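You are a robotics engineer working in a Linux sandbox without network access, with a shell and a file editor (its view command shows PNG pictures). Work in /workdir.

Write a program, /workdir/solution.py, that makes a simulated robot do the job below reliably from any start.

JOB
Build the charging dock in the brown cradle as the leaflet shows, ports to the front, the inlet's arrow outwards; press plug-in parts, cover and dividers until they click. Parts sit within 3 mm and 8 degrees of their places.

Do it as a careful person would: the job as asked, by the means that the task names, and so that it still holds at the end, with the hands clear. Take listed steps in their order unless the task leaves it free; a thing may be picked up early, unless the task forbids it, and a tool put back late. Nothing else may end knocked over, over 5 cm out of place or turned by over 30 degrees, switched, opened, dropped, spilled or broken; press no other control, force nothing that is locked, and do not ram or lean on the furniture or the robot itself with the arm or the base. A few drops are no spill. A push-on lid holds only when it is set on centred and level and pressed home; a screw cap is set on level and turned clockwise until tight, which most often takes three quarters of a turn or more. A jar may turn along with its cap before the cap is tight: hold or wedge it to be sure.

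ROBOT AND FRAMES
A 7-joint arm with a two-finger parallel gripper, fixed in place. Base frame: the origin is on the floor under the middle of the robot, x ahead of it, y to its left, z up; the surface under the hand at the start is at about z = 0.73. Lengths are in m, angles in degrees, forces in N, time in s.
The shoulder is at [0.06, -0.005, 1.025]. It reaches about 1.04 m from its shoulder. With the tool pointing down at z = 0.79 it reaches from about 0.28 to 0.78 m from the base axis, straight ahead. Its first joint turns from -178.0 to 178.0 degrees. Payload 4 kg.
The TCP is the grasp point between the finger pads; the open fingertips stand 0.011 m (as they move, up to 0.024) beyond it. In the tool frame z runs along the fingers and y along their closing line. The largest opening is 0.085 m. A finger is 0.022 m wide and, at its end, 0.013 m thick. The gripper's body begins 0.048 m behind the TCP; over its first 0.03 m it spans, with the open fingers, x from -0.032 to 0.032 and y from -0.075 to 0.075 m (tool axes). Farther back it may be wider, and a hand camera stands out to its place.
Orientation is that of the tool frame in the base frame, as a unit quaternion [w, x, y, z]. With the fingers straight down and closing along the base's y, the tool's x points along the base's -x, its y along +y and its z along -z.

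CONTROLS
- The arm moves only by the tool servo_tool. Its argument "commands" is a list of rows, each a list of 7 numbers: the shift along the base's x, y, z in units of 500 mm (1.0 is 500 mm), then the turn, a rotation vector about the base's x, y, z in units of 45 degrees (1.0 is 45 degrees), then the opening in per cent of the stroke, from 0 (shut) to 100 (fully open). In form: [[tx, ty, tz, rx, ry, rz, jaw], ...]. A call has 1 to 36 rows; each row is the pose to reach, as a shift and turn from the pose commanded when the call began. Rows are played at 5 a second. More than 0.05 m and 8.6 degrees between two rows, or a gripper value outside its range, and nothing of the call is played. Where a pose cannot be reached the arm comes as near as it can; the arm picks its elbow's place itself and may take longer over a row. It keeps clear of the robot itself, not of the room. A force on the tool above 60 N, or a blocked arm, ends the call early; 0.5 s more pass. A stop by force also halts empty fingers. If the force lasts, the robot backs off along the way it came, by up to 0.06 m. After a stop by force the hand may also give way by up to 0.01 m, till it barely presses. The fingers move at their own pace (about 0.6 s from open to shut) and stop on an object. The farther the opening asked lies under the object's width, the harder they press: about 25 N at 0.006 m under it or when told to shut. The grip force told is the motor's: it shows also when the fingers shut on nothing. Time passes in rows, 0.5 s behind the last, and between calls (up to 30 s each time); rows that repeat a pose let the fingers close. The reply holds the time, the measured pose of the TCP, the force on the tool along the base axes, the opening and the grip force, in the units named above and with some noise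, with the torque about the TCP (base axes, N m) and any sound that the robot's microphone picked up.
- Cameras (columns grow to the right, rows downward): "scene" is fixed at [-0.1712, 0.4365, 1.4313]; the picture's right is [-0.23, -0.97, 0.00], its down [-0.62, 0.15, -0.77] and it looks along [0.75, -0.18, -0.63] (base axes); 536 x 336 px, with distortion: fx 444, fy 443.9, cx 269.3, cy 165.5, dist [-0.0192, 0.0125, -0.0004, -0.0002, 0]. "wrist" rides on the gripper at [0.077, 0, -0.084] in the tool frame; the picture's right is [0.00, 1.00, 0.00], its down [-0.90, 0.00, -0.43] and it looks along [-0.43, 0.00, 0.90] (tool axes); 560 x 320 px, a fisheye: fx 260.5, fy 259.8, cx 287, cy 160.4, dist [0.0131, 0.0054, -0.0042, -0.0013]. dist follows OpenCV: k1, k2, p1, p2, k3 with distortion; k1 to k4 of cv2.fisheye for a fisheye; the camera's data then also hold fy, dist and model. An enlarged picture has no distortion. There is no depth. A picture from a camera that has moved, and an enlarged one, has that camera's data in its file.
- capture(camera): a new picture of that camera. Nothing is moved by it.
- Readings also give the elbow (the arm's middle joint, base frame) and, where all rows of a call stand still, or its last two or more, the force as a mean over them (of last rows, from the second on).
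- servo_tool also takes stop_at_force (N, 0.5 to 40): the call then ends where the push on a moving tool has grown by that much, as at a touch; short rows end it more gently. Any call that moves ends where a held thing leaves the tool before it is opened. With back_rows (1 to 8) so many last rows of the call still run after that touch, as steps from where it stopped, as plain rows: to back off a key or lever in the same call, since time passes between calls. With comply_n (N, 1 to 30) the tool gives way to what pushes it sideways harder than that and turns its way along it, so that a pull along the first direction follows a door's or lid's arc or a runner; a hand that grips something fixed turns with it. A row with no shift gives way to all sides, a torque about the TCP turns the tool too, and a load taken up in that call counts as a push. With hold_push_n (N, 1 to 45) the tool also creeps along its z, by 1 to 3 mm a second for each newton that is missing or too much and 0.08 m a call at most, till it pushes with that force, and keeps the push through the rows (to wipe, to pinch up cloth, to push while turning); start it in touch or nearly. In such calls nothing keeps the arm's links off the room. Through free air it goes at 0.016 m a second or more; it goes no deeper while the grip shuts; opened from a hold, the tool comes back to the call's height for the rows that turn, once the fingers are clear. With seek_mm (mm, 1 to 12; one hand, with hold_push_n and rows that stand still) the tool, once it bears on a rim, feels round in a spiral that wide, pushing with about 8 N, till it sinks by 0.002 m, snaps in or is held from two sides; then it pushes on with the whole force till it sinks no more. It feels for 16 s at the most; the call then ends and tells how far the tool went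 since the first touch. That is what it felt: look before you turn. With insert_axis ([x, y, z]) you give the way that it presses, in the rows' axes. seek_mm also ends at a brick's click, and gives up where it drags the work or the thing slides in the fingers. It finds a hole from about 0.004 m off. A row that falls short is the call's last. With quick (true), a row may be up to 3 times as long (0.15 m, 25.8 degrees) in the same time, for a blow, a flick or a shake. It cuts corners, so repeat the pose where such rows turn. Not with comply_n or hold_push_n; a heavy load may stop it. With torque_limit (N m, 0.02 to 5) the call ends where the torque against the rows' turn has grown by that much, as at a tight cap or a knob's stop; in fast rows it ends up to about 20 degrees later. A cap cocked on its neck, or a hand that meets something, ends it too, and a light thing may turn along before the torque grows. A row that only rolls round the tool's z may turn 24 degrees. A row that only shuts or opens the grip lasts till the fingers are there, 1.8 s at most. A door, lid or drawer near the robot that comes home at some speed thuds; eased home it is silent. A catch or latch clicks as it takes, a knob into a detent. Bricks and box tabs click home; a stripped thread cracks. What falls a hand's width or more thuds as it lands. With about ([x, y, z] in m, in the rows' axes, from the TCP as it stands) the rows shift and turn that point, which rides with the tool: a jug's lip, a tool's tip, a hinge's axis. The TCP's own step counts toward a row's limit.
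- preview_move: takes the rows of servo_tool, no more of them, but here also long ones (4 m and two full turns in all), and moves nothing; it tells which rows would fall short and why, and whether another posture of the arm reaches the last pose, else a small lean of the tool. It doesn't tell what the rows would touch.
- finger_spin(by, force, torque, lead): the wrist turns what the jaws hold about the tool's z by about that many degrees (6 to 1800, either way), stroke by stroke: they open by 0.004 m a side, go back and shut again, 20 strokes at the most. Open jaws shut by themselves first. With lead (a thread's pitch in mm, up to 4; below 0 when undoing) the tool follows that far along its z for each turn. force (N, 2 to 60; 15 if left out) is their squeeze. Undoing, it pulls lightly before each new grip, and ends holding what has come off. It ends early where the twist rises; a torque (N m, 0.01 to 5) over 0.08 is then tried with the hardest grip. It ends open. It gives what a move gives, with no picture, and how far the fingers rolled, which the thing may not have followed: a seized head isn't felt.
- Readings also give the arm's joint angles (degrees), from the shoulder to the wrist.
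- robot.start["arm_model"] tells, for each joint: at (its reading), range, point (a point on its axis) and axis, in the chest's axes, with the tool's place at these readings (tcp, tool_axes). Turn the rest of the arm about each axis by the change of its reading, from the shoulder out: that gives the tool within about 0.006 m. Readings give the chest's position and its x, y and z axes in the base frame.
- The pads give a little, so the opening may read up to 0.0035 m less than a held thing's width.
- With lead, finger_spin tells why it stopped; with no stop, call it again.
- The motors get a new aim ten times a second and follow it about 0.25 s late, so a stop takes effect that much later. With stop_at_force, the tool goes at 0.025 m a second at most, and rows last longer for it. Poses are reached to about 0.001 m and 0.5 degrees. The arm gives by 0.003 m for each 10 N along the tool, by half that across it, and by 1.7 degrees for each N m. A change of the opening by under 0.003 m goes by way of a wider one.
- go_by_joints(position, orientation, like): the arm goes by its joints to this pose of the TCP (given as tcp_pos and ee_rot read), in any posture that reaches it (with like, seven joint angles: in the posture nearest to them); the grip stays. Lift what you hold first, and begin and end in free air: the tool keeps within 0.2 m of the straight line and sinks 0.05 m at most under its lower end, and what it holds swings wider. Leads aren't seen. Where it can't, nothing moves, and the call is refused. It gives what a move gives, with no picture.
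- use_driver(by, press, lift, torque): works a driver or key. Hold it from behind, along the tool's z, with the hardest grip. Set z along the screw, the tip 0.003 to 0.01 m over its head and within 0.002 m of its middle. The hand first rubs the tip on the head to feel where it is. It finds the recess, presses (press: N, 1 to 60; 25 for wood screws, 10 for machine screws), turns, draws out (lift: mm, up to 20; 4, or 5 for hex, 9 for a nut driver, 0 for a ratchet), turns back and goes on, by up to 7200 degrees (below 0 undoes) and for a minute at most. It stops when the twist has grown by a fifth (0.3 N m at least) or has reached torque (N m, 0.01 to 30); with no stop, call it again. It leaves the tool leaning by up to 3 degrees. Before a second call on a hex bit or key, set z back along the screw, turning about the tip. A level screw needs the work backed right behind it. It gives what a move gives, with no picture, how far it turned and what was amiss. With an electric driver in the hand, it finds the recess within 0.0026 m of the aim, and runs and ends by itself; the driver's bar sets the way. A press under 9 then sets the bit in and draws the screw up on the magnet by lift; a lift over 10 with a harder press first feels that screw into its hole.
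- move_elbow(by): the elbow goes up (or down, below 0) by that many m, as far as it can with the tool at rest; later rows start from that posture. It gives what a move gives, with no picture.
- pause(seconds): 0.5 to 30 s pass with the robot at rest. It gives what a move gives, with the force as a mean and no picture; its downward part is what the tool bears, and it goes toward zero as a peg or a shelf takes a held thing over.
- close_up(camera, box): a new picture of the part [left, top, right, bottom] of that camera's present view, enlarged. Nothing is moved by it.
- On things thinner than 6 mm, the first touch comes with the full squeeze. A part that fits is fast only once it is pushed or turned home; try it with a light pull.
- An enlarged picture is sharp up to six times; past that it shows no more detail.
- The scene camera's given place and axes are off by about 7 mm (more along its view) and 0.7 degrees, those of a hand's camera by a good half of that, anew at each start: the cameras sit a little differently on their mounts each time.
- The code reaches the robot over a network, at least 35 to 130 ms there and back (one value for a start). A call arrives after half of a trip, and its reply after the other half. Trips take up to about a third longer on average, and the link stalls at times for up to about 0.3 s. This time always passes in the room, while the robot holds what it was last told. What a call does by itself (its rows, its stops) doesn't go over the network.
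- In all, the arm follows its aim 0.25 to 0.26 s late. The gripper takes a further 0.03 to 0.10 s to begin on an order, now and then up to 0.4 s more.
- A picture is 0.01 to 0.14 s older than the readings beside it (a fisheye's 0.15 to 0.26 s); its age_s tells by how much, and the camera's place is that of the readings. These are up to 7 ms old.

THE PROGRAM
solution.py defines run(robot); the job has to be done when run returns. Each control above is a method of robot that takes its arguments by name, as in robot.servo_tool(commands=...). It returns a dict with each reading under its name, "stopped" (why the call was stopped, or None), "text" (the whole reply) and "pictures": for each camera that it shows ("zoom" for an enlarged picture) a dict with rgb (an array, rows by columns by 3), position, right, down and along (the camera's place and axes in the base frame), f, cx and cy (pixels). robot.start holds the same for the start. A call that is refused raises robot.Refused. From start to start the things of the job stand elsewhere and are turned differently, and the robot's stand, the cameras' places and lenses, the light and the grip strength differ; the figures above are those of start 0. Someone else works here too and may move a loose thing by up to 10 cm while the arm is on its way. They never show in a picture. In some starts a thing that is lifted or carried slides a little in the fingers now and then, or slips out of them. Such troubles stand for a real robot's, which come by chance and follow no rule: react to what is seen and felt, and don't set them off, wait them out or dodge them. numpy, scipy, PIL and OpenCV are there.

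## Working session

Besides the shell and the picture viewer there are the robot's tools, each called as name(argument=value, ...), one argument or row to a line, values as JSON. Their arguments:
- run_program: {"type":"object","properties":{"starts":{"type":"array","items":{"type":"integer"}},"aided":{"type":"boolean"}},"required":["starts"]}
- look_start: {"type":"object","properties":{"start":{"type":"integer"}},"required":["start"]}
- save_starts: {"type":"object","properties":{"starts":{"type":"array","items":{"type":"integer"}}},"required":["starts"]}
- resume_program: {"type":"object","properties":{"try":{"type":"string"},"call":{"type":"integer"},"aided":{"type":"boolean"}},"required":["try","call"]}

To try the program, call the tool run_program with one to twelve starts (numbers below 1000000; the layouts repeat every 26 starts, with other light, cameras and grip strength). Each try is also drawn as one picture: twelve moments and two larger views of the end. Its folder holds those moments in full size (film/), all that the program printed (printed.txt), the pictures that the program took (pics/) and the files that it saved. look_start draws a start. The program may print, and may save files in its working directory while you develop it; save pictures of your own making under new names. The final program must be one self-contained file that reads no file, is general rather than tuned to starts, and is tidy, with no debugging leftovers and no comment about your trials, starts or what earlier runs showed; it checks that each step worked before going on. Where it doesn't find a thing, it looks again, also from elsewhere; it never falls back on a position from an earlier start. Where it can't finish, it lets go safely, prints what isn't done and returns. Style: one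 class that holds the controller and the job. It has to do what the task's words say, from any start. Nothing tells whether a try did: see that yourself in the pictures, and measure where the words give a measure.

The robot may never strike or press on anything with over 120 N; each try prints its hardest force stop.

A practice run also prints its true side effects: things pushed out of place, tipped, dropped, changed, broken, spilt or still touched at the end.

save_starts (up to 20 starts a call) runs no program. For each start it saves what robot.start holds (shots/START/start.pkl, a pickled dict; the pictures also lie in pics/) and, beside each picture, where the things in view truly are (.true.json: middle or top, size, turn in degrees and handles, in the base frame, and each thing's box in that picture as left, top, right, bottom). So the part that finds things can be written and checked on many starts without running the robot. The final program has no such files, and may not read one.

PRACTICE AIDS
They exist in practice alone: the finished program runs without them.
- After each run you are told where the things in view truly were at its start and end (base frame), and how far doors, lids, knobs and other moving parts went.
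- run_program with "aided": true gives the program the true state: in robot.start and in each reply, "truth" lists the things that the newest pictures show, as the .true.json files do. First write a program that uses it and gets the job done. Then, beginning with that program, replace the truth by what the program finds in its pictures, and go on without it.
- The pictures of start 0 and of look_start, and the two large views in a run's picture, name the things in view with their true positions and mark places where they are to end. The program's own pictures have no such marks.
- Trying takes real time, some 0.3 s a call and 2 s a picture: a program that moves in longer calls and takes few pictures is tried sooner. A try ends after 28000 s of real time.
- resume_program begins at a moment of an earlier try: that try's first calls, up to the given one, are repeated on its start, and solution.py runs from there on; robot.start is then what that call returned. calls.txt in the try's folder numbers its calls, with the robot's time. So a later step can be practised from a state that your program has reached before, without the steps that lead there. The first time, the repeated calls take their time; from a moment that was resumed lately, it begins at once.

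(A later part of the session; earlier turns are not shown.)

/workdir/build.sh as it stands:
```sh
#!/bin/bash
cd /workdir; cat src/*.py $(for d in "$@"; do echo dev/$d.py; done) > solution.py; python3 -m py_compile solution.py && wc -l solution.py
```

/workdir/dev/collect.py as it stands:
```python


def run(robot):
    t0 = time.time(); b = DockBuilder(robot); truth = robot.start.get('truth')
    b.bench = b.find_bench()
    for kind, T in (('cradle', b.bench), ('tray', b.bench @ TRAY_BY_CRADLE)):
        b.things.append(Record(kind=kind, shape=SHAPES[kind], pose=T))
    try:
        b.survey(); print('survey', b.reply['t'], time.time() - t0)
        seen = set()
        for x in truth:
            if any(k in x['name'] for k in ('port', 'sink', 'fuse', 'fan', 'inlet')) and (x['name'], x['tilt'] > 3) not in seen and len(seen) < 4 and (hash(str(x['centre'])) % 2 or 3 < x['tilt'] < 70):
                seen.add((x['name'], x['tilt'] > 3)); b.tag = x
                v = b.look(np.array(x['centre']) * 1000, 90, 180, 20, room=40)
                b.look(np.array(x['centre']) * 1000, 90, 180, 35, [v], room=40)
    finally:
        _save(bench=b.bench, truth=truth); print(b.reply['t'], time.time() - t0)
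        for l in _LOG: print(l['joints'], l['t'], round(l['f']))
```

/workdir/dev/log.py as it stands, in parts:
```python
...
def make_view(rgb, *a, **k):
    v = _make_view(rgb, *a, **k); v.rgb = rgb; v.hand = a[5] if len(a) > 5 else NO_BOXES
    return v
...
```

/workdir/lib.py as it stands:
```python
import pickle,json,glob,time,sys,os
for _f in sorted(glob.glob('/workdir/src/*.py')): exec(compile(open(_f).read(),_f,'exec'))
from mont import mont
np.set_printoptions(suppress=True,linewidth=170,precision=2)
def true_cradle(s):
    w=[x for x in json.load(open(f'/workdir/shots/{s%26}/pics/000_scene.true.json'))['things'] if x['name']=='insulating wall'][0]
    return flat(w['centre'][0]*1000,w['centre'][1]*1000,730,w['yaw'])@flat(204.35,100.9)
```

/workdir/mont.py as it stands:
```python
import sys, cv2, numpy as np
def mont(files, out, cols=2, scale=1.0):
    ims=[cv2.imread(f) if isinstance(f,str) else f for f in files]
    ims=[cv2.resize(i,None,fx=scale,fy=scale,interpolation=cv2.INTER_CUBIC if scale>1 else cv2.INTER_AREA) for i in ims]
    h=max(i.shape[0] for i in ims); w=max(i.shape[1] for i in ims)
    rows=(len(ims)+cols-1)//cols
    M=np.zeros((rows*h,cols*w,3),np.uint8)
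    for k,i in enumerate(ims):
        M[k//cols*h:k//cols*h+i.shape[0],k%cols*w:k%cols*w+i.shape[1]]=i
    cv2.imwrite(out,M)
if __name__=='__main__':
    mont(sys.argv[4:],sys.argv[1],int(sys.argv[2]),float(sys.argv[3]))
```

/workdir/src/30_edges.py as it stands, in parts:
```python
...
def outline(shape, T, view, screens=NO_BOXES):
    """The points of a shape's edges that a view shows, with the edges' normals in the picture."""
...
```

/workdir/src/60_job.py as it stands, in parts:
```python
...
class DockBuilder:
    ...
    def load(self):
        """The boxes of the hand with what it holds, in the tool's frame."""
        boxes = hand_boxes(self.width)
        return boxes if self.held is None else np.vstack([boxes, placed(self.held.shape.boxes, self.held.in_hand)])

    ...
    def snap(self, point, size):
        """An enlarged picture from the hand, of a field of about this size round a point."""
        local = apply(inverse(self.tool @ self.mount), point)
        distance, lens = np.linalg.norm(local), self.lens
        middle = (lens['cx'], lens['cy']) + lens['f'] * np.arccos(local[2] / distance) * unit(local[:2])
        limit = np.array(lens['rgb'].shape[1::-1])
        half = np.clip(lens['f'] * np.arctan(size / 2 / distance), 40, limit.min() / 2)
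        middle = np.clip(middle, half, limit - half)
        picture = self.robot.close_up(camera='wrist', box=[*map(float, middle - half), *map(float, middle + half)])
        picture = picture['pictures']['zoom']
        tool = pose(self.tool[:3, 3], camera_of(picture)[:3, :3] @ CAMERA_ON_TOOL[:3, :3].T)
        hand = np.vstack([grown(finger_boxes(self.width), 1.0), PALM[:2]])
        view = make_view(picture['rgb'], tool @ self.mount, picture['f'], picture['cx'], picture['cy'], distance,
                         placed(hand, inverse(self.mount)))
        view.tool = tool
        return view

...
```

run_program(
  starts=[0,1,18],
  aided=true,
)

```text
start 0: the program ran to its end; ended at 57 s after 37 calls; force stops 0; side effects: none; picture: runs/009_start0/film.png
truly, at the start (base frame, m): dock case middle [0.449, 0.518, 0.738], turned -45.0 degrees; main board middle [0.808, 0.141, 0.739], turned -104.0 degrees; mains inlet middle [0.342, 0.529, 0.743], turned -143.0 degrees; insulating wall middle [0.403, 0.423, 0.751], turned -45.0 degrees; small fan middle [0.619, 0.368, 0.753], turned -80.0 degrees; fuse carrier middle [0.508, 0.631, 0.742], turned -118.0 degrees; heat sink middle [0.646, 0.218, 0.743], turned -82.0 degrees; heat sink middle [0.455, 0.208, 0.743], turned -66.0 degrees; blue port module middle [0.51, 0.189, 0.742], turned 91.0 degrees; orange port module middle [0.341, 0.323, 0.743], turned -94.0 degrees; blue port module middle [0.57, 0.14, 0.738], turned 34.0 degrees; blue port module middle [0.714, 0.232, 0.737], turned 140.0 degrees; orange port module middle [0.724, 0.182, 0.743], turned -11.0 degrees; dock cover middle [0.685, 0.075, 0.748], turned 133.0 degrees; teal divider middle [0.47, 0.356, 0.765],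 turned -45.0 degrees; teal divider middle [0.503, 0.323, 0.765], turned -45.0 degrees
truly, at the end (base frame, m): dock case middle [0.449, 0.518, 0.738], turned -45.0 degrees; main board middle [0.808, 0.141, 0.739], turned -104.0 degrees; mains inlet middle [0.342, 0.529, 0.743], turned -143.0 degrees; insulating wall middle [0.403, 0.423, 0.751], turned -45.0 degrees; small fan middle [0.619, 0.368, 0.753], turned -80.0 degrees; fuse carrier middle [0.508, 0.631, 0.742], turned -118.0 degrees; heat sink middle [0.646, 0.218, 0.743], turned -82.0 degrees; heat sink middle [0.455, 0.208, 0.743], turned -66.0 degrees; blue port module middle [0.51, 0.189, 0.742], turned 91.0 degrees; orange port module middle [0.341, 0.323, 0.743], turned -94.0 degrees; blue port module middle [0.57, 0.14, 0.738], turned 34.0 degrees; blue port module middle [0.714, 0.232, 0.737], turned 140.0 degrees; dock cover middle [0.685, 0.075, 0.748], turned 133.0 degrees; teal divider middle [0.47, 0.356, 0.765], turned -45.0 degrees; teal divider middle [0.503, 0.323, 0.765], turned -45.0 degrees; teal divider middle [0.536, 0.29, 0.765], turned -45.0 degrees
survey 35.7 47.933493852615356
57.2 71.73862314224243
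[ 30.8  56.6   0.   41.4  -2.4  82.9 109.8] 3.0 449
[ 48.   54.9   0.4  47.5 -12.4  69.   55.7] 6.7 451
[54.2 36.8 -2.4 81.3 -1.1 61.6 84.3] 9.4 452
[28.9 34.3  0.  86.2 -3.  58.7 72.7] 11.9 449
[ 6.6 50.6 -0.4 54.  -1.8 74.  53.5] 14.4 448
[12.2 57.4  1.2 42.2 -8.6 68.  30.8] 16.6 448
[ 28.6  62.7  -1.3  35.   23.1  75.2 106.2] 21.5 449
[ 22.3  40.2  -0.8  82.3  27.   50.  100.9] 24.5 449
[ 43.6  22.9  -2.8 115.8  35.7  30.1 104.6] 27.2 450
[ 64.7  22.   -2.5 117.2  28.6  23.4 128.4] 29.5 451
[ 57.9  42.7  -3.8  77.5  15.8  39.9 149.6] 32.3 450
[  4.9  40.3 -40.1  94.4  40.1  35.3 157.5] 35.7 450
[ 29.3  63.1  -2.4  39.2  -0.3  78.5 109.9] 39.2 1064
[ 13.1  49.6 -33.6  83.2  39.6  35.  159.1] 42.6 1064
[ 22.8  36.8  -1.9  98.4  -0.9  46.5 136.3] 45.8 1067
[39.8 44.9  1.7 85.5 14.7 67.4 33.8] 52.0 1071
[ 19.3  35.3  -0.3 101.8  -2.4  41.1  42.2] 54.2 1066
[ 3.780e+01  3.630e+01 -1.000e-01  1.053e+02  3.630e+01  3.940e+01
  7.350e+01] 57.2 1065

start 1: the program ran to its end; ended at 62 s after 37 calls; force stops 0; side effects: none; picture: runs/009_start1/film.png
truly, at the start (base frame, m): dock case middle [0.794, 0.038, 0.738], turned -139.0 degrees; main board middle [0.438, -0.313, 0.739], turned -44.0 degrees; mains inlet middle [0.802, 0.19, 0.743], turned 105.0 degrees; insulating wall middle [0.706, 0.092, 0.751], turned -135.0 degrees; small fan middle [0.517, 0.066, 0.745], turned 130.0 degrees; fuse carrier middle [0.761, 0.166, 0.742], turned -167.0 degrees; heat sink middle [0.73, 0.224, 0.743], turned 13.0 degrees; heat sink middle [0.462, -0.004, 0.743], turned -14.0 degrees; blue port module middle [0.745, 0.118, 0.752], turned 42.0 degrees; orange port module middle [0.654, -0.115, 0.751], turned 75.0 degrees; blue port module middle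 [0.93, -0.049, 0.738], turned 111.0 degrees; blue port module middle [0.786, 0.138, 0.743], turned -79.0 degrees; orange port module middle [0.66, 0.216, 0.743], turned -15.0 degrees; dock cover middle [0.367, -0.197, 0.748], turned -135.0 degrees; teal divider middle [0.639, 0.026, 0.765], turned -135.0 degrees; teal divider middle [0.606, -0.008, 0.765], turned -135.0 degrees
truly, at the end (base frame, m): dock case middle [0.794, 0.038, 0.738], turned -139.0 degrees; main board middle [0.438, -0.313, 0.739], turned -44.0 degrees; mains inlet middle [0.802, 0.19, 0.743], turned 105.0 degrees; insulating wall middle [0.706, 0.092, 0.751], turned -135.0 degrees; small fan middle [0.517, 0.066, 0.745], turned 130.0 degrees; fuse carrier middle [0.761, 0.166, 0.742], turned -167.0 degrees; heat sink middle [0.73, 0.224, 0.743], turned 13.0 degrees; heat sink middle [0.462, -0.004, 0.743], turned -14.0 degrees; blue port module middle [0.745, 0.118, 0.752], turned 42.0 degrees; orange port module middle [0.654, -0.115, 0.751], turned 75.0 degrees; blue port module middle [0.93, -0.049, 0.738], turned 111.0 degrees; blue port module middle [0.786, 0.138, 0.743], turned -79.0 degrees; orange port module middle [0.66, 0.216, 0.743], turned -15.0 degrees; dock cover middle [0.367, -0.197, 0.748], turned -135.0 degrees; teal divider middle [0.639, 0.026, 0.765], turned -135.0 degrees; teal divider middle [0.606, -0.008, 0.765], turned -135.0 degrees
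survey 41.3 52.82689905166626
61.4 75.91364526748657
[-14.9  47.3  -1.1  60.7  -0.4  74.1 154.1] 3.7 450
[  5.2  56.3  -0.3  48.7  11.6  55.1 149.7] 5.8 450
[ 9.7 61.7  0.7 30.4 -2.9 88.  90.8] 9.9 450
[ -4.9  34.   -0.6  86.7  -1.5  61.2 144.9] 13.9 450
[-37.7  21.9  -0.9 108.2  -2.   52.  138.2] 16.3 450
[-38.7  39.8  -0.4  75.9  -2.3  66.  119.5] 18.7 450
[-38.9  48.4   1.6  59.6  -4.5  80.8 -18.8] 26.7 450
[-36.7  43.4  -0.5  76.   -1.   83.1  -3.4] 28.6 449
[ -8.1  40.6  -0.4  75.4  -4.8  72.3 -30.4] 31.1 450
[  5.   62.8   1.8  29.1 -10.8  89.3 -83.9] 34.9 450
[ -13.1   55.4    0.3   39.4  -19.1   72.1 -123. ] 38.0 612
[-31.1  43.6   0.5  75.3 -25.4  63.8 -76.7] 41.3 451
[ 12.7  33.    1.  105.6   2.3  39.9 -53.7] 44.2 1071
[ -7.6  31.7  -0.6 114.6 -41.6  31.6 -77.5] 47.4 1067
[ 19.5  60.6   0.   46.4   0.9  70.3 -19.6] 51.4 1071
[  8.2  68.    2.   33.6 -24.7  80.3 -82.9] 55.5 1068
[ 13.6  63.    2.7  39.6   0.   76.6 -72.4] 57.7 1063
[   4.4   49.6    2.4   73.   -23.2   41.3 -127.8] 61.4 1067

start 18: the program ran to its end; ended at 84 s after 41 calls; force stops 0; side effects: none; picture: runs/009_start18/film.png
truly, at the start (base frame, m): dock case middle [0.151, 0.631, 0.738], turned 4.0 degrees; main board middle [0.682, 0.521, 0.739], turned -104.0 degrees; mains inlet middle [0.051, 0.564, 0.743], turned 163.0 degrees; insulating wall middle [0.171, 0.541, 0.751], turned -1.0 degrees; small fan middle [0.269, 0.637, 0.745], turned -170.0 degrees; fuse carrier middle [0.376, 0.428, 0.742], turned -83.0 degrees; heat sink middle [0.356, 0.638, 0.751], turned 95.0 degrees; heat sink middle [0.238, 0.413, 0.743], turned 121.0 degrees; blue port module middle [0.447, 0.422, 0.737], turned 9.0 degrees; orange port module middle [0.626, 0.65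, 0.743], turned 167.0 degrees; blue port module middle [0.066, 0.485, 0.737], turned 98.0 degrees; blue port module middle [0.188, 0.416, 0.737], turned -55.0 degrees; orange port module middle [0.39, 0.624, 0.751], turned -161.0 degrees; dock cover middle [0.546, 0.497, 0.748], turned 115.0 degrees; teal divider middle [0.265, 0.538, 0.765], turned -1.0 degrees; teal divider middle [0.312, 0.537, 0.765], turned -1.0 degrees
truly, at the end (base frame, m): dock case middle [0.151, 0.631, 0.738], turned 4.0 degrees; main board middle [0.682, 0.521, 0.739], turned -104.0 degrees; mains inlet middle [0.051, 0.564, 0.743], turned 163.0 degrees; insulating wall middle [0.171, 0.541, 0.751], turned -1.0 degrees; small fan middle [0.269, 0.637, 0.745], turned -170.0 degrees; fuse carrier middle [0.376, 0.428, 0.742], turned -83.0 degrees; heat sink middle [0.356, 0.638, 0.751], turned 95.0 degrees; heat sink middle [0.238, 0.413, 0.743], turned 121.0 degrees; blue port module middle [0.447, 0.422, 0.737], turned 9.0 degrees; orange port module middle [0.626, 0.65, 0.743], turned 167.0 degrees; blue port module middle [0.066, 0.485, 0.737], turned 98.0 degrees; blue port module middle [0.188, 0.416, 0.737], turned -55.0 degrees; orange port module middle [0.39, 0.624, 0.751], turned -161.0 degrees; dock cover middle [0.546, 0.497, 0.748], turned 115.0 degrees; teal divider middle [0.265, 0.538, 0.765], turned -1.0 degrees; teal divider middle [0.312, 0.537, 0.765], turned -1.0 degrees
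survey 48.0 53.3870849609375
83.8 90.08125448226929
[ 55.4  56.5   0.3  44.1 -14.   73.7  68.2] 3.4 450
[ 77.2  57.7  -3.   41.8 -10.7  73.7  63.8] 5.5 449
[79.6 37.3 -4.1 80.8 -0.1 62.1 97.3] 8.4 450
[ 57.   44.4  -1.4  66.7  -1.8  69.5 102.7] 10.6 449
[ 36.6  57.    0.4  43.1 -10.9  69.4  46.5] 14.5 450
[ 60.2  61.2  -2.4  39.8  29.3  55.3 127.4] 19.6 449
[ 30.9  68.8  -0.3  33.1 132.9 -66.6  84. ] 29.3 450
[ 49.5  46.6   0.   69.3  15.6  45.3 141.5] 37.2 450
[ 40.9  28.5 -26.1 109.8  32.6  24.4 150.9] 40.0 449
[ 64.7  23.5 -28.3 119.   41.   22.4 135.3] 42.4 450
[ 92.5  44.6  -3.6  73.6  21.3  45.  132.7] 45.3 450
[ 69.8  42.6  -3.1  77.7  20.5  42.2 135.1] 48.0 450
[ 72.4  55.5  -3.5  57.8   9.7  59.4 141.4] 50.0 1065
[74.3 67.1  0.2 31.6  6.5 87.7 45.3] 56.7 1066
[47.3 42.9 -2.8 85.7 -0.9 51.6 91.2] 60.0 1067
[55.  61.   0.8 49.7  1.4 91.6  5.4] 65.4 1066
[64.1 59.7 -0.2 47.1 -0.6 70.6 15.9] 67.4 1068
[75.4 69.1 -0.7 29.5 22.9 84.2 81.5] 71.7 1067
[ 56.3  68.3  -2.7  39.6  30.5  47.4 127.4] 74.9 1071
[ 41.2  69.1   4.4  37.6 146.3 -50.3  56.1] 83.8 1067
```

```bash
cd /workdir; ls -la --time-style=full-iso runs/009_start*/log.pkl; cat >> lib.py <<'E'
def load_log(run,mount=None):
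    d=pickle.load(open(f'/workdir/runs/{run}/log.pkl','rb')); out=[]
    for l in d['views']:
        rgb=cv2.imdecode(l['png'],1); v=make_view(rgb,l['tool']@(l['mount'] if mount is None else mount),l['f'],*l['middle'],l['distance'],l['hand'])
        v.rgb=rgb; v.tool=l['tool']; v.log=l; out.append(v)
    d['views']=out; return Record(**d)
def draw(v,items=(),text=None,mask=False):
    im=v.rgb[:,:,::-1].copy()
    if mask: im[v.covered>0,2]=150
    for sh,T in items:
        for p in outline(sh,T,v).pixels: cv2.circle(im,tuple(int(round(c*16)) for c in p),14,(0,255,255),-1,cv2.LINE_AA,4)
    if text: cv2.putText(im,str(text),(4,18),0,0.6,(255,0,255),2)
    return im
E
python3 -c "
from lib import *
d=load_log('009_start1'); mont([draw(v,mask=True) for v in d.views],'tmp/a.png',6,0.55)"
```

```text
-rw-r--r-- 1 agent agent 6473995 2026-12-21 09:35:13.363577652 +0000 runs/009_start0/log.pkl
-rw-r--r-- 1 agent agent 6234651 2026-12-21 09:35:18.379577825 +0000 runs/009_start1/log.pkl
-rw-r--r-- 1 agent agent 7107346 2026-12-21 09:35:32.219578302 +0000 runs/009_start18/log.pkl
```

View /workdir/tmp/a.png

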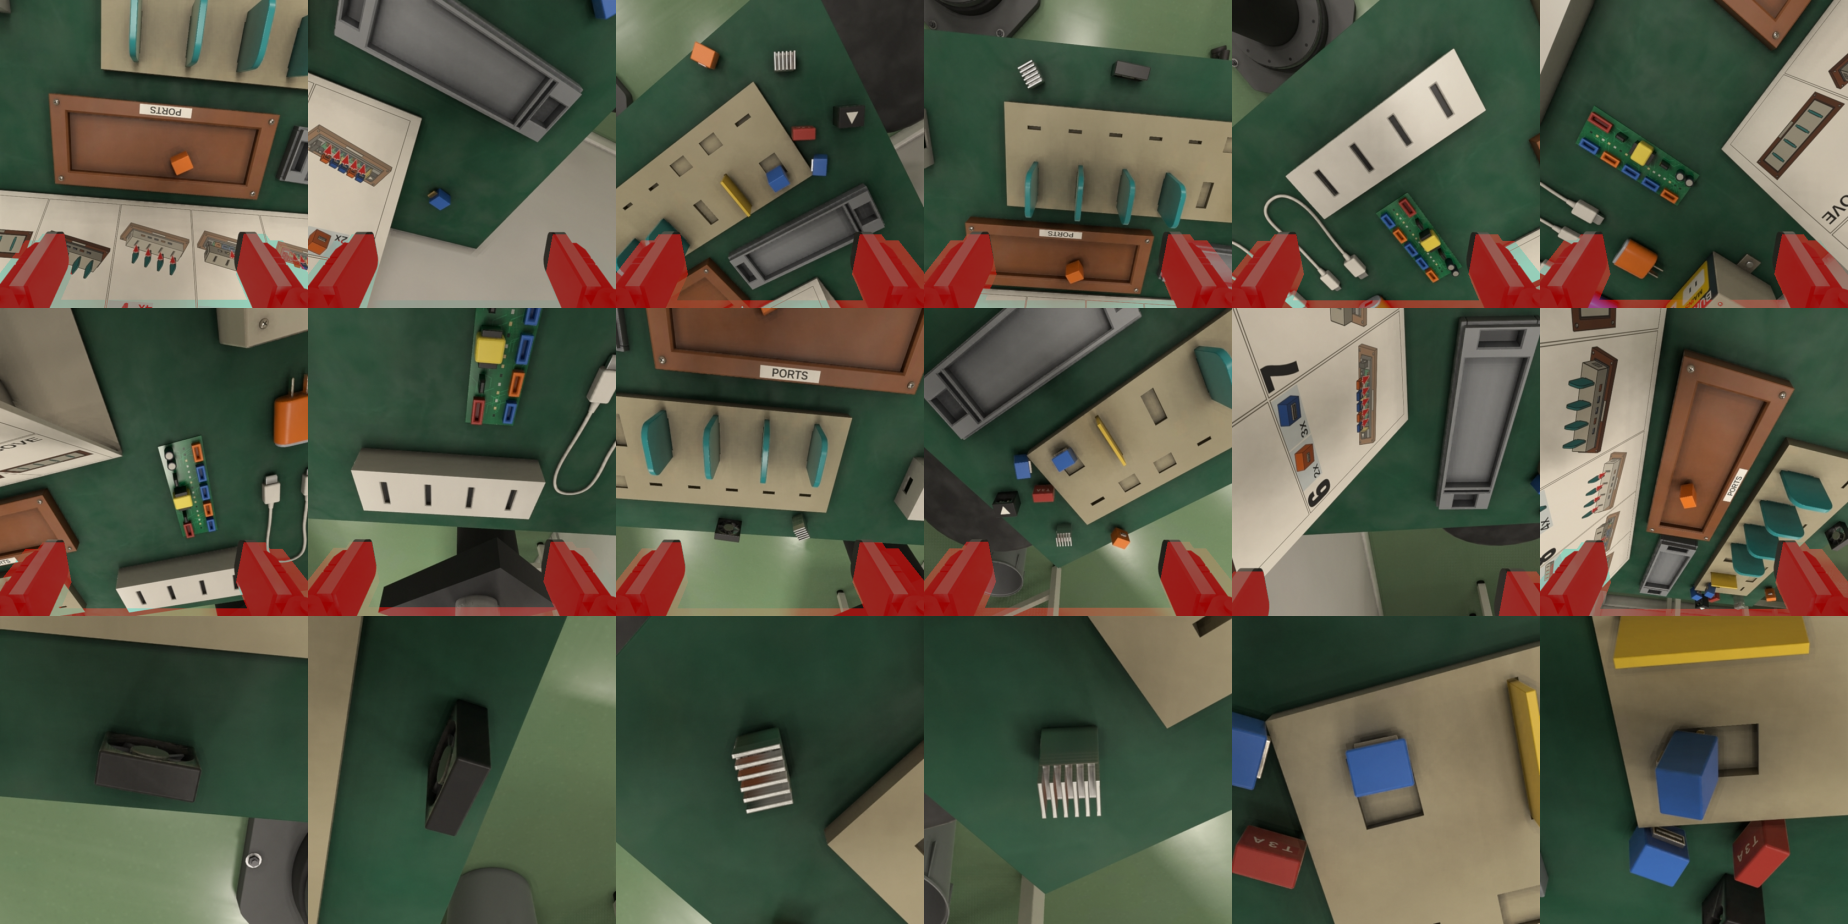

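```bash
cd /workdir; sed -i '/for l in _LOG: print/d' dev/collect.py; sed -i 's/grown(finger_boxes(self.width), 1.0)/grown(finger_boxes(self.width), 1.0 if self.held else 3.0)/' src/60_job.py; ./build.sh log collect
```

```text
849 solution.py
```

run_program(
  starts=[2,3,4,7,10,11,12,14,16,19],
  aided=true,
)

```text
start 2: the program ran to its end; ended at 78 s after 41 calls; force stops 0; side effects: none; picture: runs/010_start2/film.png
truly, at the start (base frame, m): dock case middle [0.45, 0.528, 0.738], turned -49.0 degrees; main board middle [0.842, 0.175, 0.739], turned 39.0 degrees; mains inlet middle [0.334, 0.519, 0.743], turned -179.0 degrees; insulating wall middle [0.403, 0.423, 0.751], turned -45.0 degrees; small fan middle [0.274, 0.452, 0.745], turned -102.0 degrees; fuse carrier middle [0.599, 0.397, 0.751], turned 45.0 degrees; heat sink middle [0.279, 0.507, 0.743], turned 167.0 degrees; heat sink middle [0.467, 0.208, 0.743], turned -91.0 degrees; blue port module middle [0.392, 0.364, 0.751], turned 135.0 degrees; orange port module middle [0.388, 0.265, 0.743], turned 110.0 degrees; blue port module middle [0.601, 0.179, 0.738], turned 62.0 degrees; blue port module middle [0.582, 0.372, 0.745], turned 167.0 degrees; orange port module middle [0.542, 0.129, 0.743], turned -165.0 degrees; dock cover middle [0.684, 0.081, 0.748], turned 107.0 degrees; teal divider middle [0.47, 0.356, 0.765], turned -45.0 degrees; teal divider middle [0.503, 0.323, 0.765], turned -45.0 degrees
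truly, at the end (base frame, m): dock case middle [0.45, 0.528, 0.738], turned -49.0 degrees; mains inlet middle [0.334, 0.519, 0.743], turned -179.0 degrees; insulating wall middle [0.403, 0.423, 0.751], turned -45.0 degrees; small fan middle [0.274, 0.452, 0.745], turned -102.0 degrees; fuse carrier middle [0.599, 0.397, 0.751], turned 45.0 degrees; heat sink middle [0.279, 0.507, 0.743], turned 167.0 degrees; heat sink middle [0.467, 0.208, 0.743], turned -91.0 degrees; blue port module middle [0.392, 0.364, 0.751], turned 135.0 degrees; orange port module middle [0.388, 0.265, 0.743], turned 110.0 degrees; blue port module middle [0.601, 0.179, 0.738], turned 62.0 degrees; blue port module middle [0.582, 0.372, 0.745], turned 167.0 degrees; orange port module middle [0.542, 0.129, 0.743], turned -165.0 degrees; dock cover middle [0.684, 0.081, 0.748], turned 107.0 degrees; teal divider middle [0.47, 0.356, 0.765], turned -45.0 degrees; teal divider middle [0.503, 0.323, 0.765], turned -45.0 degrees; teal divider middle [0.536, 0.29, 0.765], turned -45.0 degrees
survey 48.6 62.570170164108276
77.7 96.70950555801392

start 3: the program ran to its end; ended at 71 s after 43 calls; force stops 0; side effects: none; picture: runs/010_start3/film.png
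truly, at the start (base frame, m): dock case middle [0.438, 0.464, 0.738], turned -42.0 degrees; main board middle [0.782, 0.071, 0.739], turned -84.0 degrees; mains inlet middle [0.307, 0.433, 0.743], turned 124.0 degrees; insulating wall middle [0.403, 0.352, 0.751], turned -45.0 degrees; small fan middle [0.572, 0.563, 0.745], turned 121.0 degrees; fuse carrier middle [0.586, 0.334, 0.75], turned -68.0 degrees; heat sink middle [0.397, 0.192, 0.743], turned 63.0 degrees; heat sink middle [0.252, 0.346, 0.743], turned 92.0 degrees; blue port module middle [0.475, 0.135, 0.737], turned 96.0 degrees; orange port module middle [0.347, 0.253, 0.743], turned 125.0 degrees; blue port module middle [0.352, 0.467, 0.738], turned 112.0 degrees; blue port module middle [0.416, 0.397, 0.738], turned 43.0 degrees; orange port module middle [0.554, 0.095, 0.739], turned 17.0 degrees; dock cover middle [0.675, -0.004, 0.748], turned 142.0 degrees; teal divider middle [0.47, 0.286, 0.765], turned -45.0 degrees; teal divider middle [0.503, 0.252, 0.765], turned -45.0 degrees
truly, at the end (base frame, m): dock case middle [0.438, 0.464, 0.738], turned -42.0 degrees; main board middle [0.782, 0.071, 0.739], turned -84.0 degrees; mains inlet middle [0.307, 0.433, 0.743], turned 124.0 degrees; insulating wall middle [0.403, 0.352, 0.751], turned -45.0 degrees; small fan middle [0.572, 0.563, 0.745], turned 121.0 degrees; fuse carrier middle [0.586, 0.334, 0.75], turned -68.0 degrees; heat sink middle [0.397, 0.192, 0.743], turned 63.0 degrees; heat sink middle [0.252, 0.346, 0.743], turned 92.0 degrees; blue port module middle [0.475, 0.135, 0.737], turned 96.0 degrees; orange port module middle [0.347, 0.253, 0.743], turned 125.0 degrees; blue port module middle [0.352, 0.467, 0.738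], turned 112.0 degrees; blue port module middle [0.416, 0.397, 0.738], turned 43.0 degrees; orange port module middle [0.554, 0.095, 0.739], turned 17.0 degrees; dock cover middle [0.675, -0.004, 0.748], turned 142.0 degrees; teal divider middle [0.47, 0.286, 0.765], turned -45.0 degrees; teal divider middle [0.503, 0.252, 0.765], turned -45.0 degrees
survey 38.0 53.14087224006653
70.7 90.39645290374756

start 4: the program ran to its end; ended at 68 s after 37 calls; force stops 0; side effects: none; picture: runs/010_start4/film.png
truly, at the start (base frame, m): dock case middle [0.374, 0.588, 0.738], turned -49.0 degrees; main board middle [0.78, 0.258, 0.739], turned 72.0 degrees; mains inlet middle [0.442, 0.681, 0.743], turned -129.0 degrees; insulating wall middle [0.332, 0.493, 0.751], turned -45.0 degrees; small fan middle [0.3, 0.385, 0.745], turned -136.0 degrees; fuse carrier middle [0.247, 0.435, 0.742], turned -38.0 degrees; heat sink middle [0.19, 0.477, 0.743], turned 78.0 degrees; heat sink middle [0.226, 0.561, 0.743], turned -97.0 degrees; blue port module middle [0.587, 0.391, 0.746], turned 127.0 degrees; orange port module middle [0.35, 0.346, 0.743], turned -103.0 degrees; blue port module middle [0.496, 0.446, 0.751], turned 26.0 degrees; blue port module middle [0.478, 0.239, 0.739], turned -121.0 degrees; orange port module middle [0.503, 0.181, 0.743], turned -115.0 degrees; dock cover middle [0.628, 0.193, 0.748], turned 161.0 degrees; teal divider middle [0.399, 0.427, 0.765], turned -45.0 degrees; teal divider middle [0.432, 0.394, 0.765], turned -45.0 degrees
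truly, at the end (base frame, m): dock case middle [0.374, 0.588, 0.738], turned -49.0 degrees; main board middle [0.78, 0.258, 0.739], turned 72.0 degrees; mains inlet middle [0.442, 0.681, 0.743], turned -129.0 degrees; insulating wall middle [0.332, 0.493, 0.751], turned -45.0 degrees; small fan middle [0.3, 0.385, 0.745], turned -136.0 degrees; fuse carrier middle [0.247, 0.435, 0.742], turned -38.0 degrees; heat sink middle [0.19, 0.477, 0.743], turned 78.0 degrees; heat sink middle [0.226, 0.561, 0.743], turned -97.0 degrees; blue port module middle [0.587, 0.391, 0.746], turned 127.0 degrees; orange port module middle [0.35, 0.346, 0.743], turned -103.0 degrees; blue port module middle [0.496, 0.446, 0.751], turned 26.0 degrees; blue port module middle [0.478, 0.239, 0.739], turned -121.0 degrees; orange port module middle [0.503, 0.181, 0.743], turned -115.0 degrees; dock cover middle [0.628, 0.193, 0.748], turned 161.0 degrees; teal divider middle [0.399, 0.427, 0.765], turned -45.0 degrees; teal divider middle [0.432, 0.394, 0.765], turned -45.0 degrees
survey 46.0 64.58315515518188
68.2 92.43642091751099

start 7: the program ran to its end; ended at 80 s after 43 calls; force stops 0; side effects: none; picture: runs/010_start7/film.png
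truly, at the start (base frame, m): dock case middle [0.103, 0.635, 0.738], turned 2.0 degrees; main board middle [0.619, 0.678, 0.739], turned 81.0 degrees; mains inlet middle [0.053, 0.728, 0.743], turned 61.0 degrees; insulating wall middle [0.114, 0.527, 0.751], turned 1.0 degrees; small fan middle [0.294, 0.624, 0.753], turned -41.0 degrees; fuse carrier middle [-0.002, 0.539, 0.742], turned 146.0 degrees; heat sink middle [0.124, 0.412, 0.743], turned 129.0 degrees; heat sink middle [0.211, 0.63, 0.737], turned 11.0 degrees; blue port module middle [0.009, 0.478, 0.737], turned 70.0 degrees; orange port module middle [0.057, 0.576, 0.743], turned 151.0 degrees; blue port module middle [0.45, 0.478, 0.738], turned 155.0 degrees; blue port module middle [0.583, 0.467, 0.738], turned 95.0 degrees; orange port module middle [0.529, 0.615, 0.743], turned 78.0 degrees; dock cover middle [0.518, 0.522, 0.748], turned -1.0 degrees; teal divider middle [0.208, 0.528, 0.765], turned 1.0 degrees; teal divider middle [0.255, 0.529, 0.765], turned 1.0 degrees
truly, at the end (base frame, m): dock case middle [0.103, 0.635, 0.738], turned 2.0 degrees; main board middle [0.619, 0.678, 0.739], turned 81.0 degrees; mains inlet middle [0.053, 0.728, 0.743], turned 61.0 degrees; insulating wall middle [0.114, 0.527, 0.751], turned 1.0 degrees; small fan middle [0.294, 0.624, 0.753], turned -41.0 degrees; fuse carrier middle [-0.002, 0.539, 0.742], turned 146.0 degrees; heat sink middle [0.124, 0.412, 0.743], turned 129.0 degrees; heat sink middle [0.211, 0.63, 0.737], turned 11.0 degrees; blue port module middle [0.009, 0.478, 0.737], turned 70.0 degrees; orange port module middle [0.057, 0.576, 0.743], turned 151.0 degrees; blue port module middle [0.45, 0.478, 0.738], turned 155.0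 degrees; blue port module middle [0.583, 0.467, 0.738], turned 95.0 degrees; orange port module middle [0.529, 0.615, 0.743], turned 78.0 degrees; dock cover middle [0.518, 0.522, 0.748], turned -1.0 degrees; teal divider middle [0.208, 0.528, 0.765], turned 1.0 degrees; teal divider middle [0.255, 0.529, 0.765], turned 1.0 degrees
survey 36.6 50.16177582740784
80.0 91.01347970962524

start 10: the program ran to its end; ended at 84 s after 43 calls; force stops 0; side effects: none; picture: runs/010_start10/film.png
truly, at the start (base frame, m): dock case middle [0.38, 0.59, 0.738], turned -44.0 degrees; main board middle [0.694, 0.247, 0.739], turned -103.0 degrees; mains inlet middle [0.468, 0.695, 0.743], turned 173.0 degrees; insulating wall middle [0.332, 0.493, 0.751], turned -45.0 degrees; small fan middle [0.442, 0.216, 0.745], turned -141.0 degrees; fuse carrier middle [0.248, 0.565, 0.742], turned 43.0 degrees; heat sink middle [0.353, 0.303, 0.743], turned -155.0 degrees; heat sink middle [0.317, 0.348, 0.743], turned -96.0 degrees; blue port module middle [0.58, 0.396, 0.745], turned -132.0 degrees; orange port module middle [0.56, 0.416, 0.745], turned -151.0 degrees; blue port module middle [0.186, 0.498, 0.738], turned -16.0 degrees; blue port module middle [0.278, 0.413, 0.738], turned 129.0 degrees; orange port module middle [0.548, 0.34, 0.738], turned -145.0 degrees; dock cover middle [0.593, 0.164, 0.748], turned -36.0 degrees; teal divider middle [0.399, 0.427, 0.765], turned -45.0 degrees; teal divider middle [0.432, 0.394, 0.765], turned -45.0 degrees
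truly, at the end (base frame, m): dock case middle [0.38, 0.59, 0.738], turned -44.0 degrees; main board middle [0.694, 0.247, 0.739], turned -103.0 degrees; mains inlet middle [0.468, 0.695, 0.743], turned 173.0 degrees; insulating wall middle [0.332, 0.493, 0.751], turned -45.0 degrees; small fan middle [0.442, 0.216, 0.745], turned -141.0 degrees; fuse carrier middle [0.248, 0.565, 0.742], turned 43.0 degrees; heat sink middle [0.353, 0.303, 0.743], turned -155.0 degrees; heat sink middle [0.317, 0.348, 0.743], turned -96.0 degrees; orange port module middle [0.56, 0.416, 0.745], turned -151.0 degrees; blue port module middle [0.186, 0.498, 0.738], turned -16.0 degrees; blue port module middle [0.278, 0.413, 0.738], turned 129.0 degrees; orange port module middle [0.548, 0.34, 0.738], turned -145.0 degrees; dock cover middle [0.593, 0.164, 0.748], turned -36.0 degrees; teal divider middle [0.399, 0.427, 0.765], turned -45.0 degrees; teal divider middle [0.432, 0.394, 0.765], turned -45.0 degrees; teal divider middle [0.465, 0.361, 0.765], turned -45.0 degrees
survey 40.3 52.768463373184204
83.9 94.51429080963135

start 11: the program ran to its end; ended at 68 s after 41 calls; force stops 0; side effects: none; picture: runs/010_start11/film.png
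truly, at the start (base frame, m): dock case middle [0.225, 0.74, 0.738], turned -36.0 degrees; main board middle [0.645, 0.409, 0.739], turned -102.0 degrees; mains inlet middle [0.097, 0.703, 0.743], turned 138.0 degrees; insulating wall middle [0.191, 0.635, 0.751], turned -45.0 degrees; small fan middle [0.184, 0.494, 0.745], turned 73.0 degrees; fuse carrier middle [0.359, 0.633, 0.746], turned -132.0 degrees; heat sink middle [0.427, 0.56, 0.751], turned -88.0 degrees; heat sink middle [0.077, 0.666, 0.743], turned 175.0 degrees; blue port module middle [0.259, 0.422, 0.738], turned 134.0 degrees; orange port module middle [0.219, 0.443, 0.743], turned -37.0 degrees; blue port module middle [0.359, 0.609, 0.745], turned -101.0 degrees; blue port module middle [0.376, 0.335, 0.737], turned -168.0 degrees; orange port module middle [0.11, 0.567, 0.743], turned -130.0 degrees; dock cover middle [0.464, 0.338, 0.748], turned -52.0 degrees; teal divider middle [0.258, 0.568, 0.765], turned -45.0 degrees; teal divider middle [0.291, 0.535, 0.765], turned -45.0 degrees
truly, at the end (base frame, m): dock case middle [0.225, 0.74, 0.738], turned -36.0 degrees; main board middle [0.645, 0.409, 0.739], turned -102.0 degrees; mains inlet middle [0.097, 0.703, 0.743], turned 138.0 degrees; insulating wall middle [0.191, 0.635, 0.751], turned -45.0 degrees; small fan middle [0.184, 0.494, 0.745], turned 73.0 degrees; fuse carrier middle [0.359, 0.633, 0.746], turned -132.0 degrees; heat sink middle [0.427, 0.56, 0.751], turned -88.0 degrees; heat sink middle [0.077, 0.666, 0.743], turned 175.0 degrees; blue port module middle [0.259, 0.422, 0.738], turned 134.0 degrees; orange port module middle [0.219, 0.443, 0.743], turned -37.0 degrees; blue port module middle [0.359,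 0.609, 0.745], turned -101.0 degrees; blue port module middle [0.376, 0.335, 0.737], turned -168.0 degrees; orange port module middle [0.11, 0.567, 0.743], turned -130.0 degrees; dock cover middle [0.464, 0.338, 0.748], turned -52.0 degrees; teal divider middle [0.258, 0.568, 0.765], turned -45.0 degrees; teal divider middle [0.291, 0.535, 0.765], turned -45.0 degrees
survey 31.5 54.566537857055664
67.5 99.35440015792847

start 12: the program ran to its end; ended at 81 s after 41 calls; force stops 0; side effects: none; picture: runs/010_start12/film.png
truly, at the start (base frame, m): dock case middle [0.522, 0.376, 0.738], turned -43.0 degrees; main board middle [0.838, -0.019, 0.739], turned -46.0 degrees; mains inlet middle [0.603, 0.215, 0.743], turned -134.0 degrees; insulating wall middle [0.474, 0.281, 0.751], turned -45.0 degrees; small fan middle [0.501, 0.322, 0.745], turned 41.0 degrees; fuse carrier middle [0.703, 0.172, 0.75], turned -74.0 degrees; heat sink middle [0.355, 0.265, 0.743], turned 10.0 degrees; heat sink middle [0.56, 0.417, 0.743], turned -21.0 degrees; blue port module middle [0.492, 0.105, 0.737], turned -75.0 degrees; orange port module middle [0.628, 0.189, 0.739], turned -45.0 degrees; blue port module middle [0.595, 0.007, 0.737], turned -5.0 degrees; blue port module middle [0.433, 0.184, 0.737], turned -36.0 degrees; orange port module middle [0.689, 0.081, 0.743], turned -154.0 degrees; dock cover middle [0.717, -0.041, 0.748], turned -42.0 degrees; teal divider middle [0.54, 0.215, 0.765], turned -45.0 degrees; teal divider middle [0.574, 0.182, 0.765], turned -45.0 degrees
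truly, at the end (base frame, m): dock case middle [0.522, 0.376, 0.738], turned -43.0 degrees; main board middle [0.838, -0.019, 0.739], turned -46.0 degrees; mains inlet middle [0.603, 0.215, 0.743], turned -134.0 degrees; small fan middle [0.501, 0.322, 0.745], turned 41.0 degrees; fuse carrier middle [0.703, 0.172, 0.75], turned -74.0 degrees; heat sink middle [0.355, 0.265, 0.743], turned 10.0 degrees; heat sink middle [0.56, 0.417, 0.743], turned -21.0 degrees; blue port module middle [0.492, 0.105, 0.737], turned -75.0 degrees; orange port module middle [0.628, 0.189, 0.739], turned -45.0 degrees; blue port module middle [0.595, 0.007, 0.737], turned -5.0 degrees; blue port module middle [0.433, 0.184, 0.737], turned -36.0 degrees; orange port module middle [0.689, 0.081, 0.743], turned -154.0 degrees; dock cover middle [0.717, -0.041, 0.748], turned -42.0 degrees; teal divider middle [0.54, 0.215, 0.765], turned -45.0 degrees; teal divider middle [0.574, 0.182, 0.765], turned -45.0 degrees; teal divider middle [0.607, 0.148, 0.765], turned -45.0 degrees
survey 47.5 62.59003019332886
81.2 99.16445398330688

start 14: the program ran to its end; ended at 65 s after 37 calls; force stops 0; side effects: none; picture: runs/010_start14/film.png
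truly, at the start (base frame, m): dock case middle [0.394, 0.517, 0.738], turned -44.0 degrees; main board middle [0.677, 0.178, 0.739], turned 158.0 degrees; mains inlet middle [0.223, 0.526, 0.743], turned 33.0 degrees; insulating wall middle [0.332, 0.423, 0.751], turned -45.0 degrees; small fan middle [0.279, 0.526, 0.745], turned 126.0 degrees; fuse carrier middle [0.283, 0.321, 0.735], turned -43.0 degrees; heat sink middle [0.183, 0.428, 0.743], turned 48.0 degrees; heat sink middle [0.514, 0.381, 0.751], turned 126.0 degrees; blue port module middle [0.512, 0.129, 0.737], turned 68.0 degrees; blue port module middle [0.423, 0.183, 0.737], turned 19.0 degrees; blue port module middle [0.359, 0.461, 0.739], turned -48.0 degrees; orange port module middle [0.678, -0.003, 0.743], turned -119.0 degrees; dock cover middle [0.612, 0.111, 0.748], turned -45.0 degrees; teal divider middle [0.399, 0.356, 0.765], turned -45.0 degrees; teal divider middle [0.432, 0.323, 0.765], turned -45.0 degrees; teal divider middle [0.465, 0.29, 0.765], turned -45.0 degrees
truly, at the end (base frame, m): dock case middle [0.394, 0.517, 0.738], turned -44.0 degrees; main board middle [0.677, 0.178, 0.739], turned 158.0 degrees; mains inlet middle [0.223, 0.526, 0.743], turned 33.0 degrees; insulating wall middle [0.332, 0.423, 0.751], turned -45.0 degrees; small fan middle [0.279, 0.526, 0.745], turned 126.0 degrees; fuse carrier middle [0.283, 0.321, 0.735], turned -43.0 degrees; heat sink middle [0.514, 0.381, 0.751], turned 126.0 degrees; blue port module middle [0.512, 0.129, 0.737], turned 68.0 degrees; blue port module middle [0.423, 0.183, 0.737], turned 19.0 degrees; blue port module middle [0.359, 0.461, 0.739], turned -48.0 degrees; orange port module middle [0.678, -0.003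, 0.743], turned -119.0 degrees; dock cover middle [0.612, 0.111, 0.748], turned -45.0 degrees; teal divider middle [0.399, 0.356, 0.765], turned -45.0 degrees; teal divider middle [0.432, 0.323, 0.765], turned -45.0 degrees; teal divider middle [0.465, 0.29, 0.765], turned -45.0 degrees; teal divider middle [0.499, 0.257, 0.765], turned -45.0 degrees
survey 43.6 58.71621322631836
64.4 85.41679501533508

start 16: the program ran to its end; ended at 79 s after 42 calls; force stops 0; side effects: none; picture: runs/010_start16/film.png
truly, at the start (base frame, m): dock case middle [0.516, 0.363, 0.738], turned 141.0 degrees; main board middle [0.89, 0.057, 0.739], turned 44.0 degrees; mains inlet middle [0.552, 0.444, 0.743], turned 92.0 degrees; insulating wall middle [0.474, 0.281, 0.751], turned -45.0 degrees; small fan middle [0.382, 0.391, 0.745], turned -69.0 degrees; fuse carrier middle [0.406, 0.198, 0.742], turned 120.0 degrees; heat sink middle [0.405, 0.358, 0.743], turned -163.0 degrees; heat sink middle [0.54, 0.049, 0.743], turned 40.0 degrees; blue port module middle [0.669, 0.248, 0.746], turned -163.0 degrees; orange port module middle [0.446, 0.168, 0.743], turned 5.0 degrees; blue port module middle [0.761, 0.057, 0.738], turned 173.0 degrees; blue port module middle [0.35, 0.318, 0.737], turned -162.0 degrees; orange port module middle [0.595, 0.016, 0.743], turned 125.0 degrees; dock cover middle [0.726, -0.047, 0.748], turned 146.0 degrees; teal divider middle [0.54, 0.215, 0.765], turned -45.0 degrees; teal divider middle [0.574, 0.182, 0.765], turned -45.0 degrees
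truly, at the end (base frame, m): dock case middle [0.516, 0.363, 0.738], turned 141.0 degrees; main board middle [0.89, 0.057, 0.739], turned 44.0 degrees; mains inlet middle [0.552, 0.444, 0.743], turned 92.0 degrees; insulating wall middle [0.474, 0.281, 0.751], turned -45.0 degrees; small fan middle [0.382, 0.391, 0.745], turned -69.0 degrees; fuse carrier middle [0.406, 0.198, 0.742], turned 120.0 degrees; heat sink middle [0.405, 0.358, 0.743], turned -163.0 degrees; heat sink middle [0.54, 0.049, 0.743], turned 40.0 degrees; blue port module middle [0.669, 0.248, 0.746], turned -163.0 degrees; orange port module middle [0.446, 0.168, 0.743], turned 5.0 degrees; blue port module middle [0.761, 0.057, 0.738], turned 173.0 degrees; blue port module middle [0.35, 0.318, 0.737], turned -162.0 degrees; orange port module middle [0.595, 0.016, 0.743], turned 125.0 degrees; dock cover middle [0.726, -0.047, 0.748], turned 146.0 degrees; teal divider middle [0.54, 0.215, 0.765], turned -45.0 degrees; teal divider middle [0.574, 0.182, 0.765], turned -45.0 degrees
survey 43.6 62.194459438323975
79.3 106.6143057346344

start 19: the program ran to its end; ended at 71 s after 41 calls; force stops 0; side effects: none; picture: runs/010_start19/film.png
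truly, at the start (base frame, m): dock case middle [0.456, 0.517, 0.738], turned -47.0 degrees; main board middle [0.84, 0.179, 0.739], turned -150.0 degrees; mains inlet middle [0.314, 0.493, 0.743], turned -154.0 degrees; insulating wall middle [0.403, 0.423, 0.751], turned -45.0 degrees; small fan middle [0.463, 0.194, 0.745], turned 11.0 degrees; fuse carrier middle [0.253, 0.424, 0.742], turned -153.0 degrees; heat sink middle [0.277, 0.457, 0.743], turned -18.0 degrees; heat sink middle [0.456, 0.597, 0.743], turned -35.0 degrees; blue port module middle [0.685, 0.227, 0.738], turned -171.0 degrees; orange port module middle [0.411, 0.241, 0.743], turned -55.0 degrees; blue port module middle [0.595, 0.288, 0.738], turned 45.0 degrees; blue port module middle [0.611, 0.222, 0.738], turned 46.0 degrees; orange port module middle [0.622, 0.356, 0.745], turned -59.0 degrees; dock cover middle [0.682, 0.069, 0.748], turned 101.0 degrees; teal divider middle [0.47, 0.356, 0.765], turned -45.0 degrees; teal divider middle [0.503, 0.323, 0.765], turned -45.0 degrees
truly, at the end (base frame, m): dock case middle [0.456, 0.517, 0.738], turned -47.0 degrees; main board middle [0.84, 0.179, 0.739], turned -150.0 degrees; mains inlet middle [0.314, 0.493, 0.743], turned -154.0 degrees; insulating wall middle [0.403, 0.423, 0.751], turned -45.0 degrees; small fan middle [0.463, 0.194, 0.745], turned 11.0 degrees; heat sink middle [0.456, 0.597, 0.743], turned -35.0 degrees; blue port module middle [0.685, 0.227, 0.738], turned -171.0 degrees; orange port module middle [0.411, 0.241, 0.743], turned -55.0 degrees; blue port module middle [0.595, 0.288, 0.738], turned 45.0 degrees; blue port module middle [0.611, 0.222, 0.738], turned 46.0 degrees; orange port module middle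 [0.622, 0.356, 0.745], turned -59.0 degrees; dock cover middle [0.682, 0.069, 0.748], turned 101.0 degrees; teal divider middle [0.47, 0.356, 0.765], turned -45.0 degrees; teal divider middle [0.503, 0.323, 0.765], turned -45.0 degrees; teal divider middle [0.536, 0.29, 0.765], turned -45.0 degrees; teal divider middle [0.569, 0.256, 0.765], turned -45.0 degrees
survey 44.5 63.69701433181763
71.2 102.06776213645935
```

```bash
cd /workdir; ls -la --time-style=full-iso runs/010_start*/log.pkl | cut -c40-
```

```text
2-21 09:39:10.227585816 +0000 runs/010_start10/log.pkl
2-21 09:38:22.011584154 +0000 runs/010_start11/log.pkl
2-21 09:38:49.243585092 +0000 runs/010_start12/log.pkl
2-21 09:38:34.083584570 +0000 runs/010_start14/log.pkl
2-21 09:38:29.275584404 +0000 runs/010_start16/log.pkl
2-21 09:38:24.791584250 +0000 runs/010_start19/log.pkl
2-21 09:38:52.691585211 +0000 runs/010_start2/log.pkl
2-21 09:38:40.079584777 +0000 runs/010_start3/log.pkl
2-21 09:38:13.743583869 +0000 runs/010_start4/log.pkl
2-21 09:39:07.147585709 +0000 runs/010_start7/log.pkl
```

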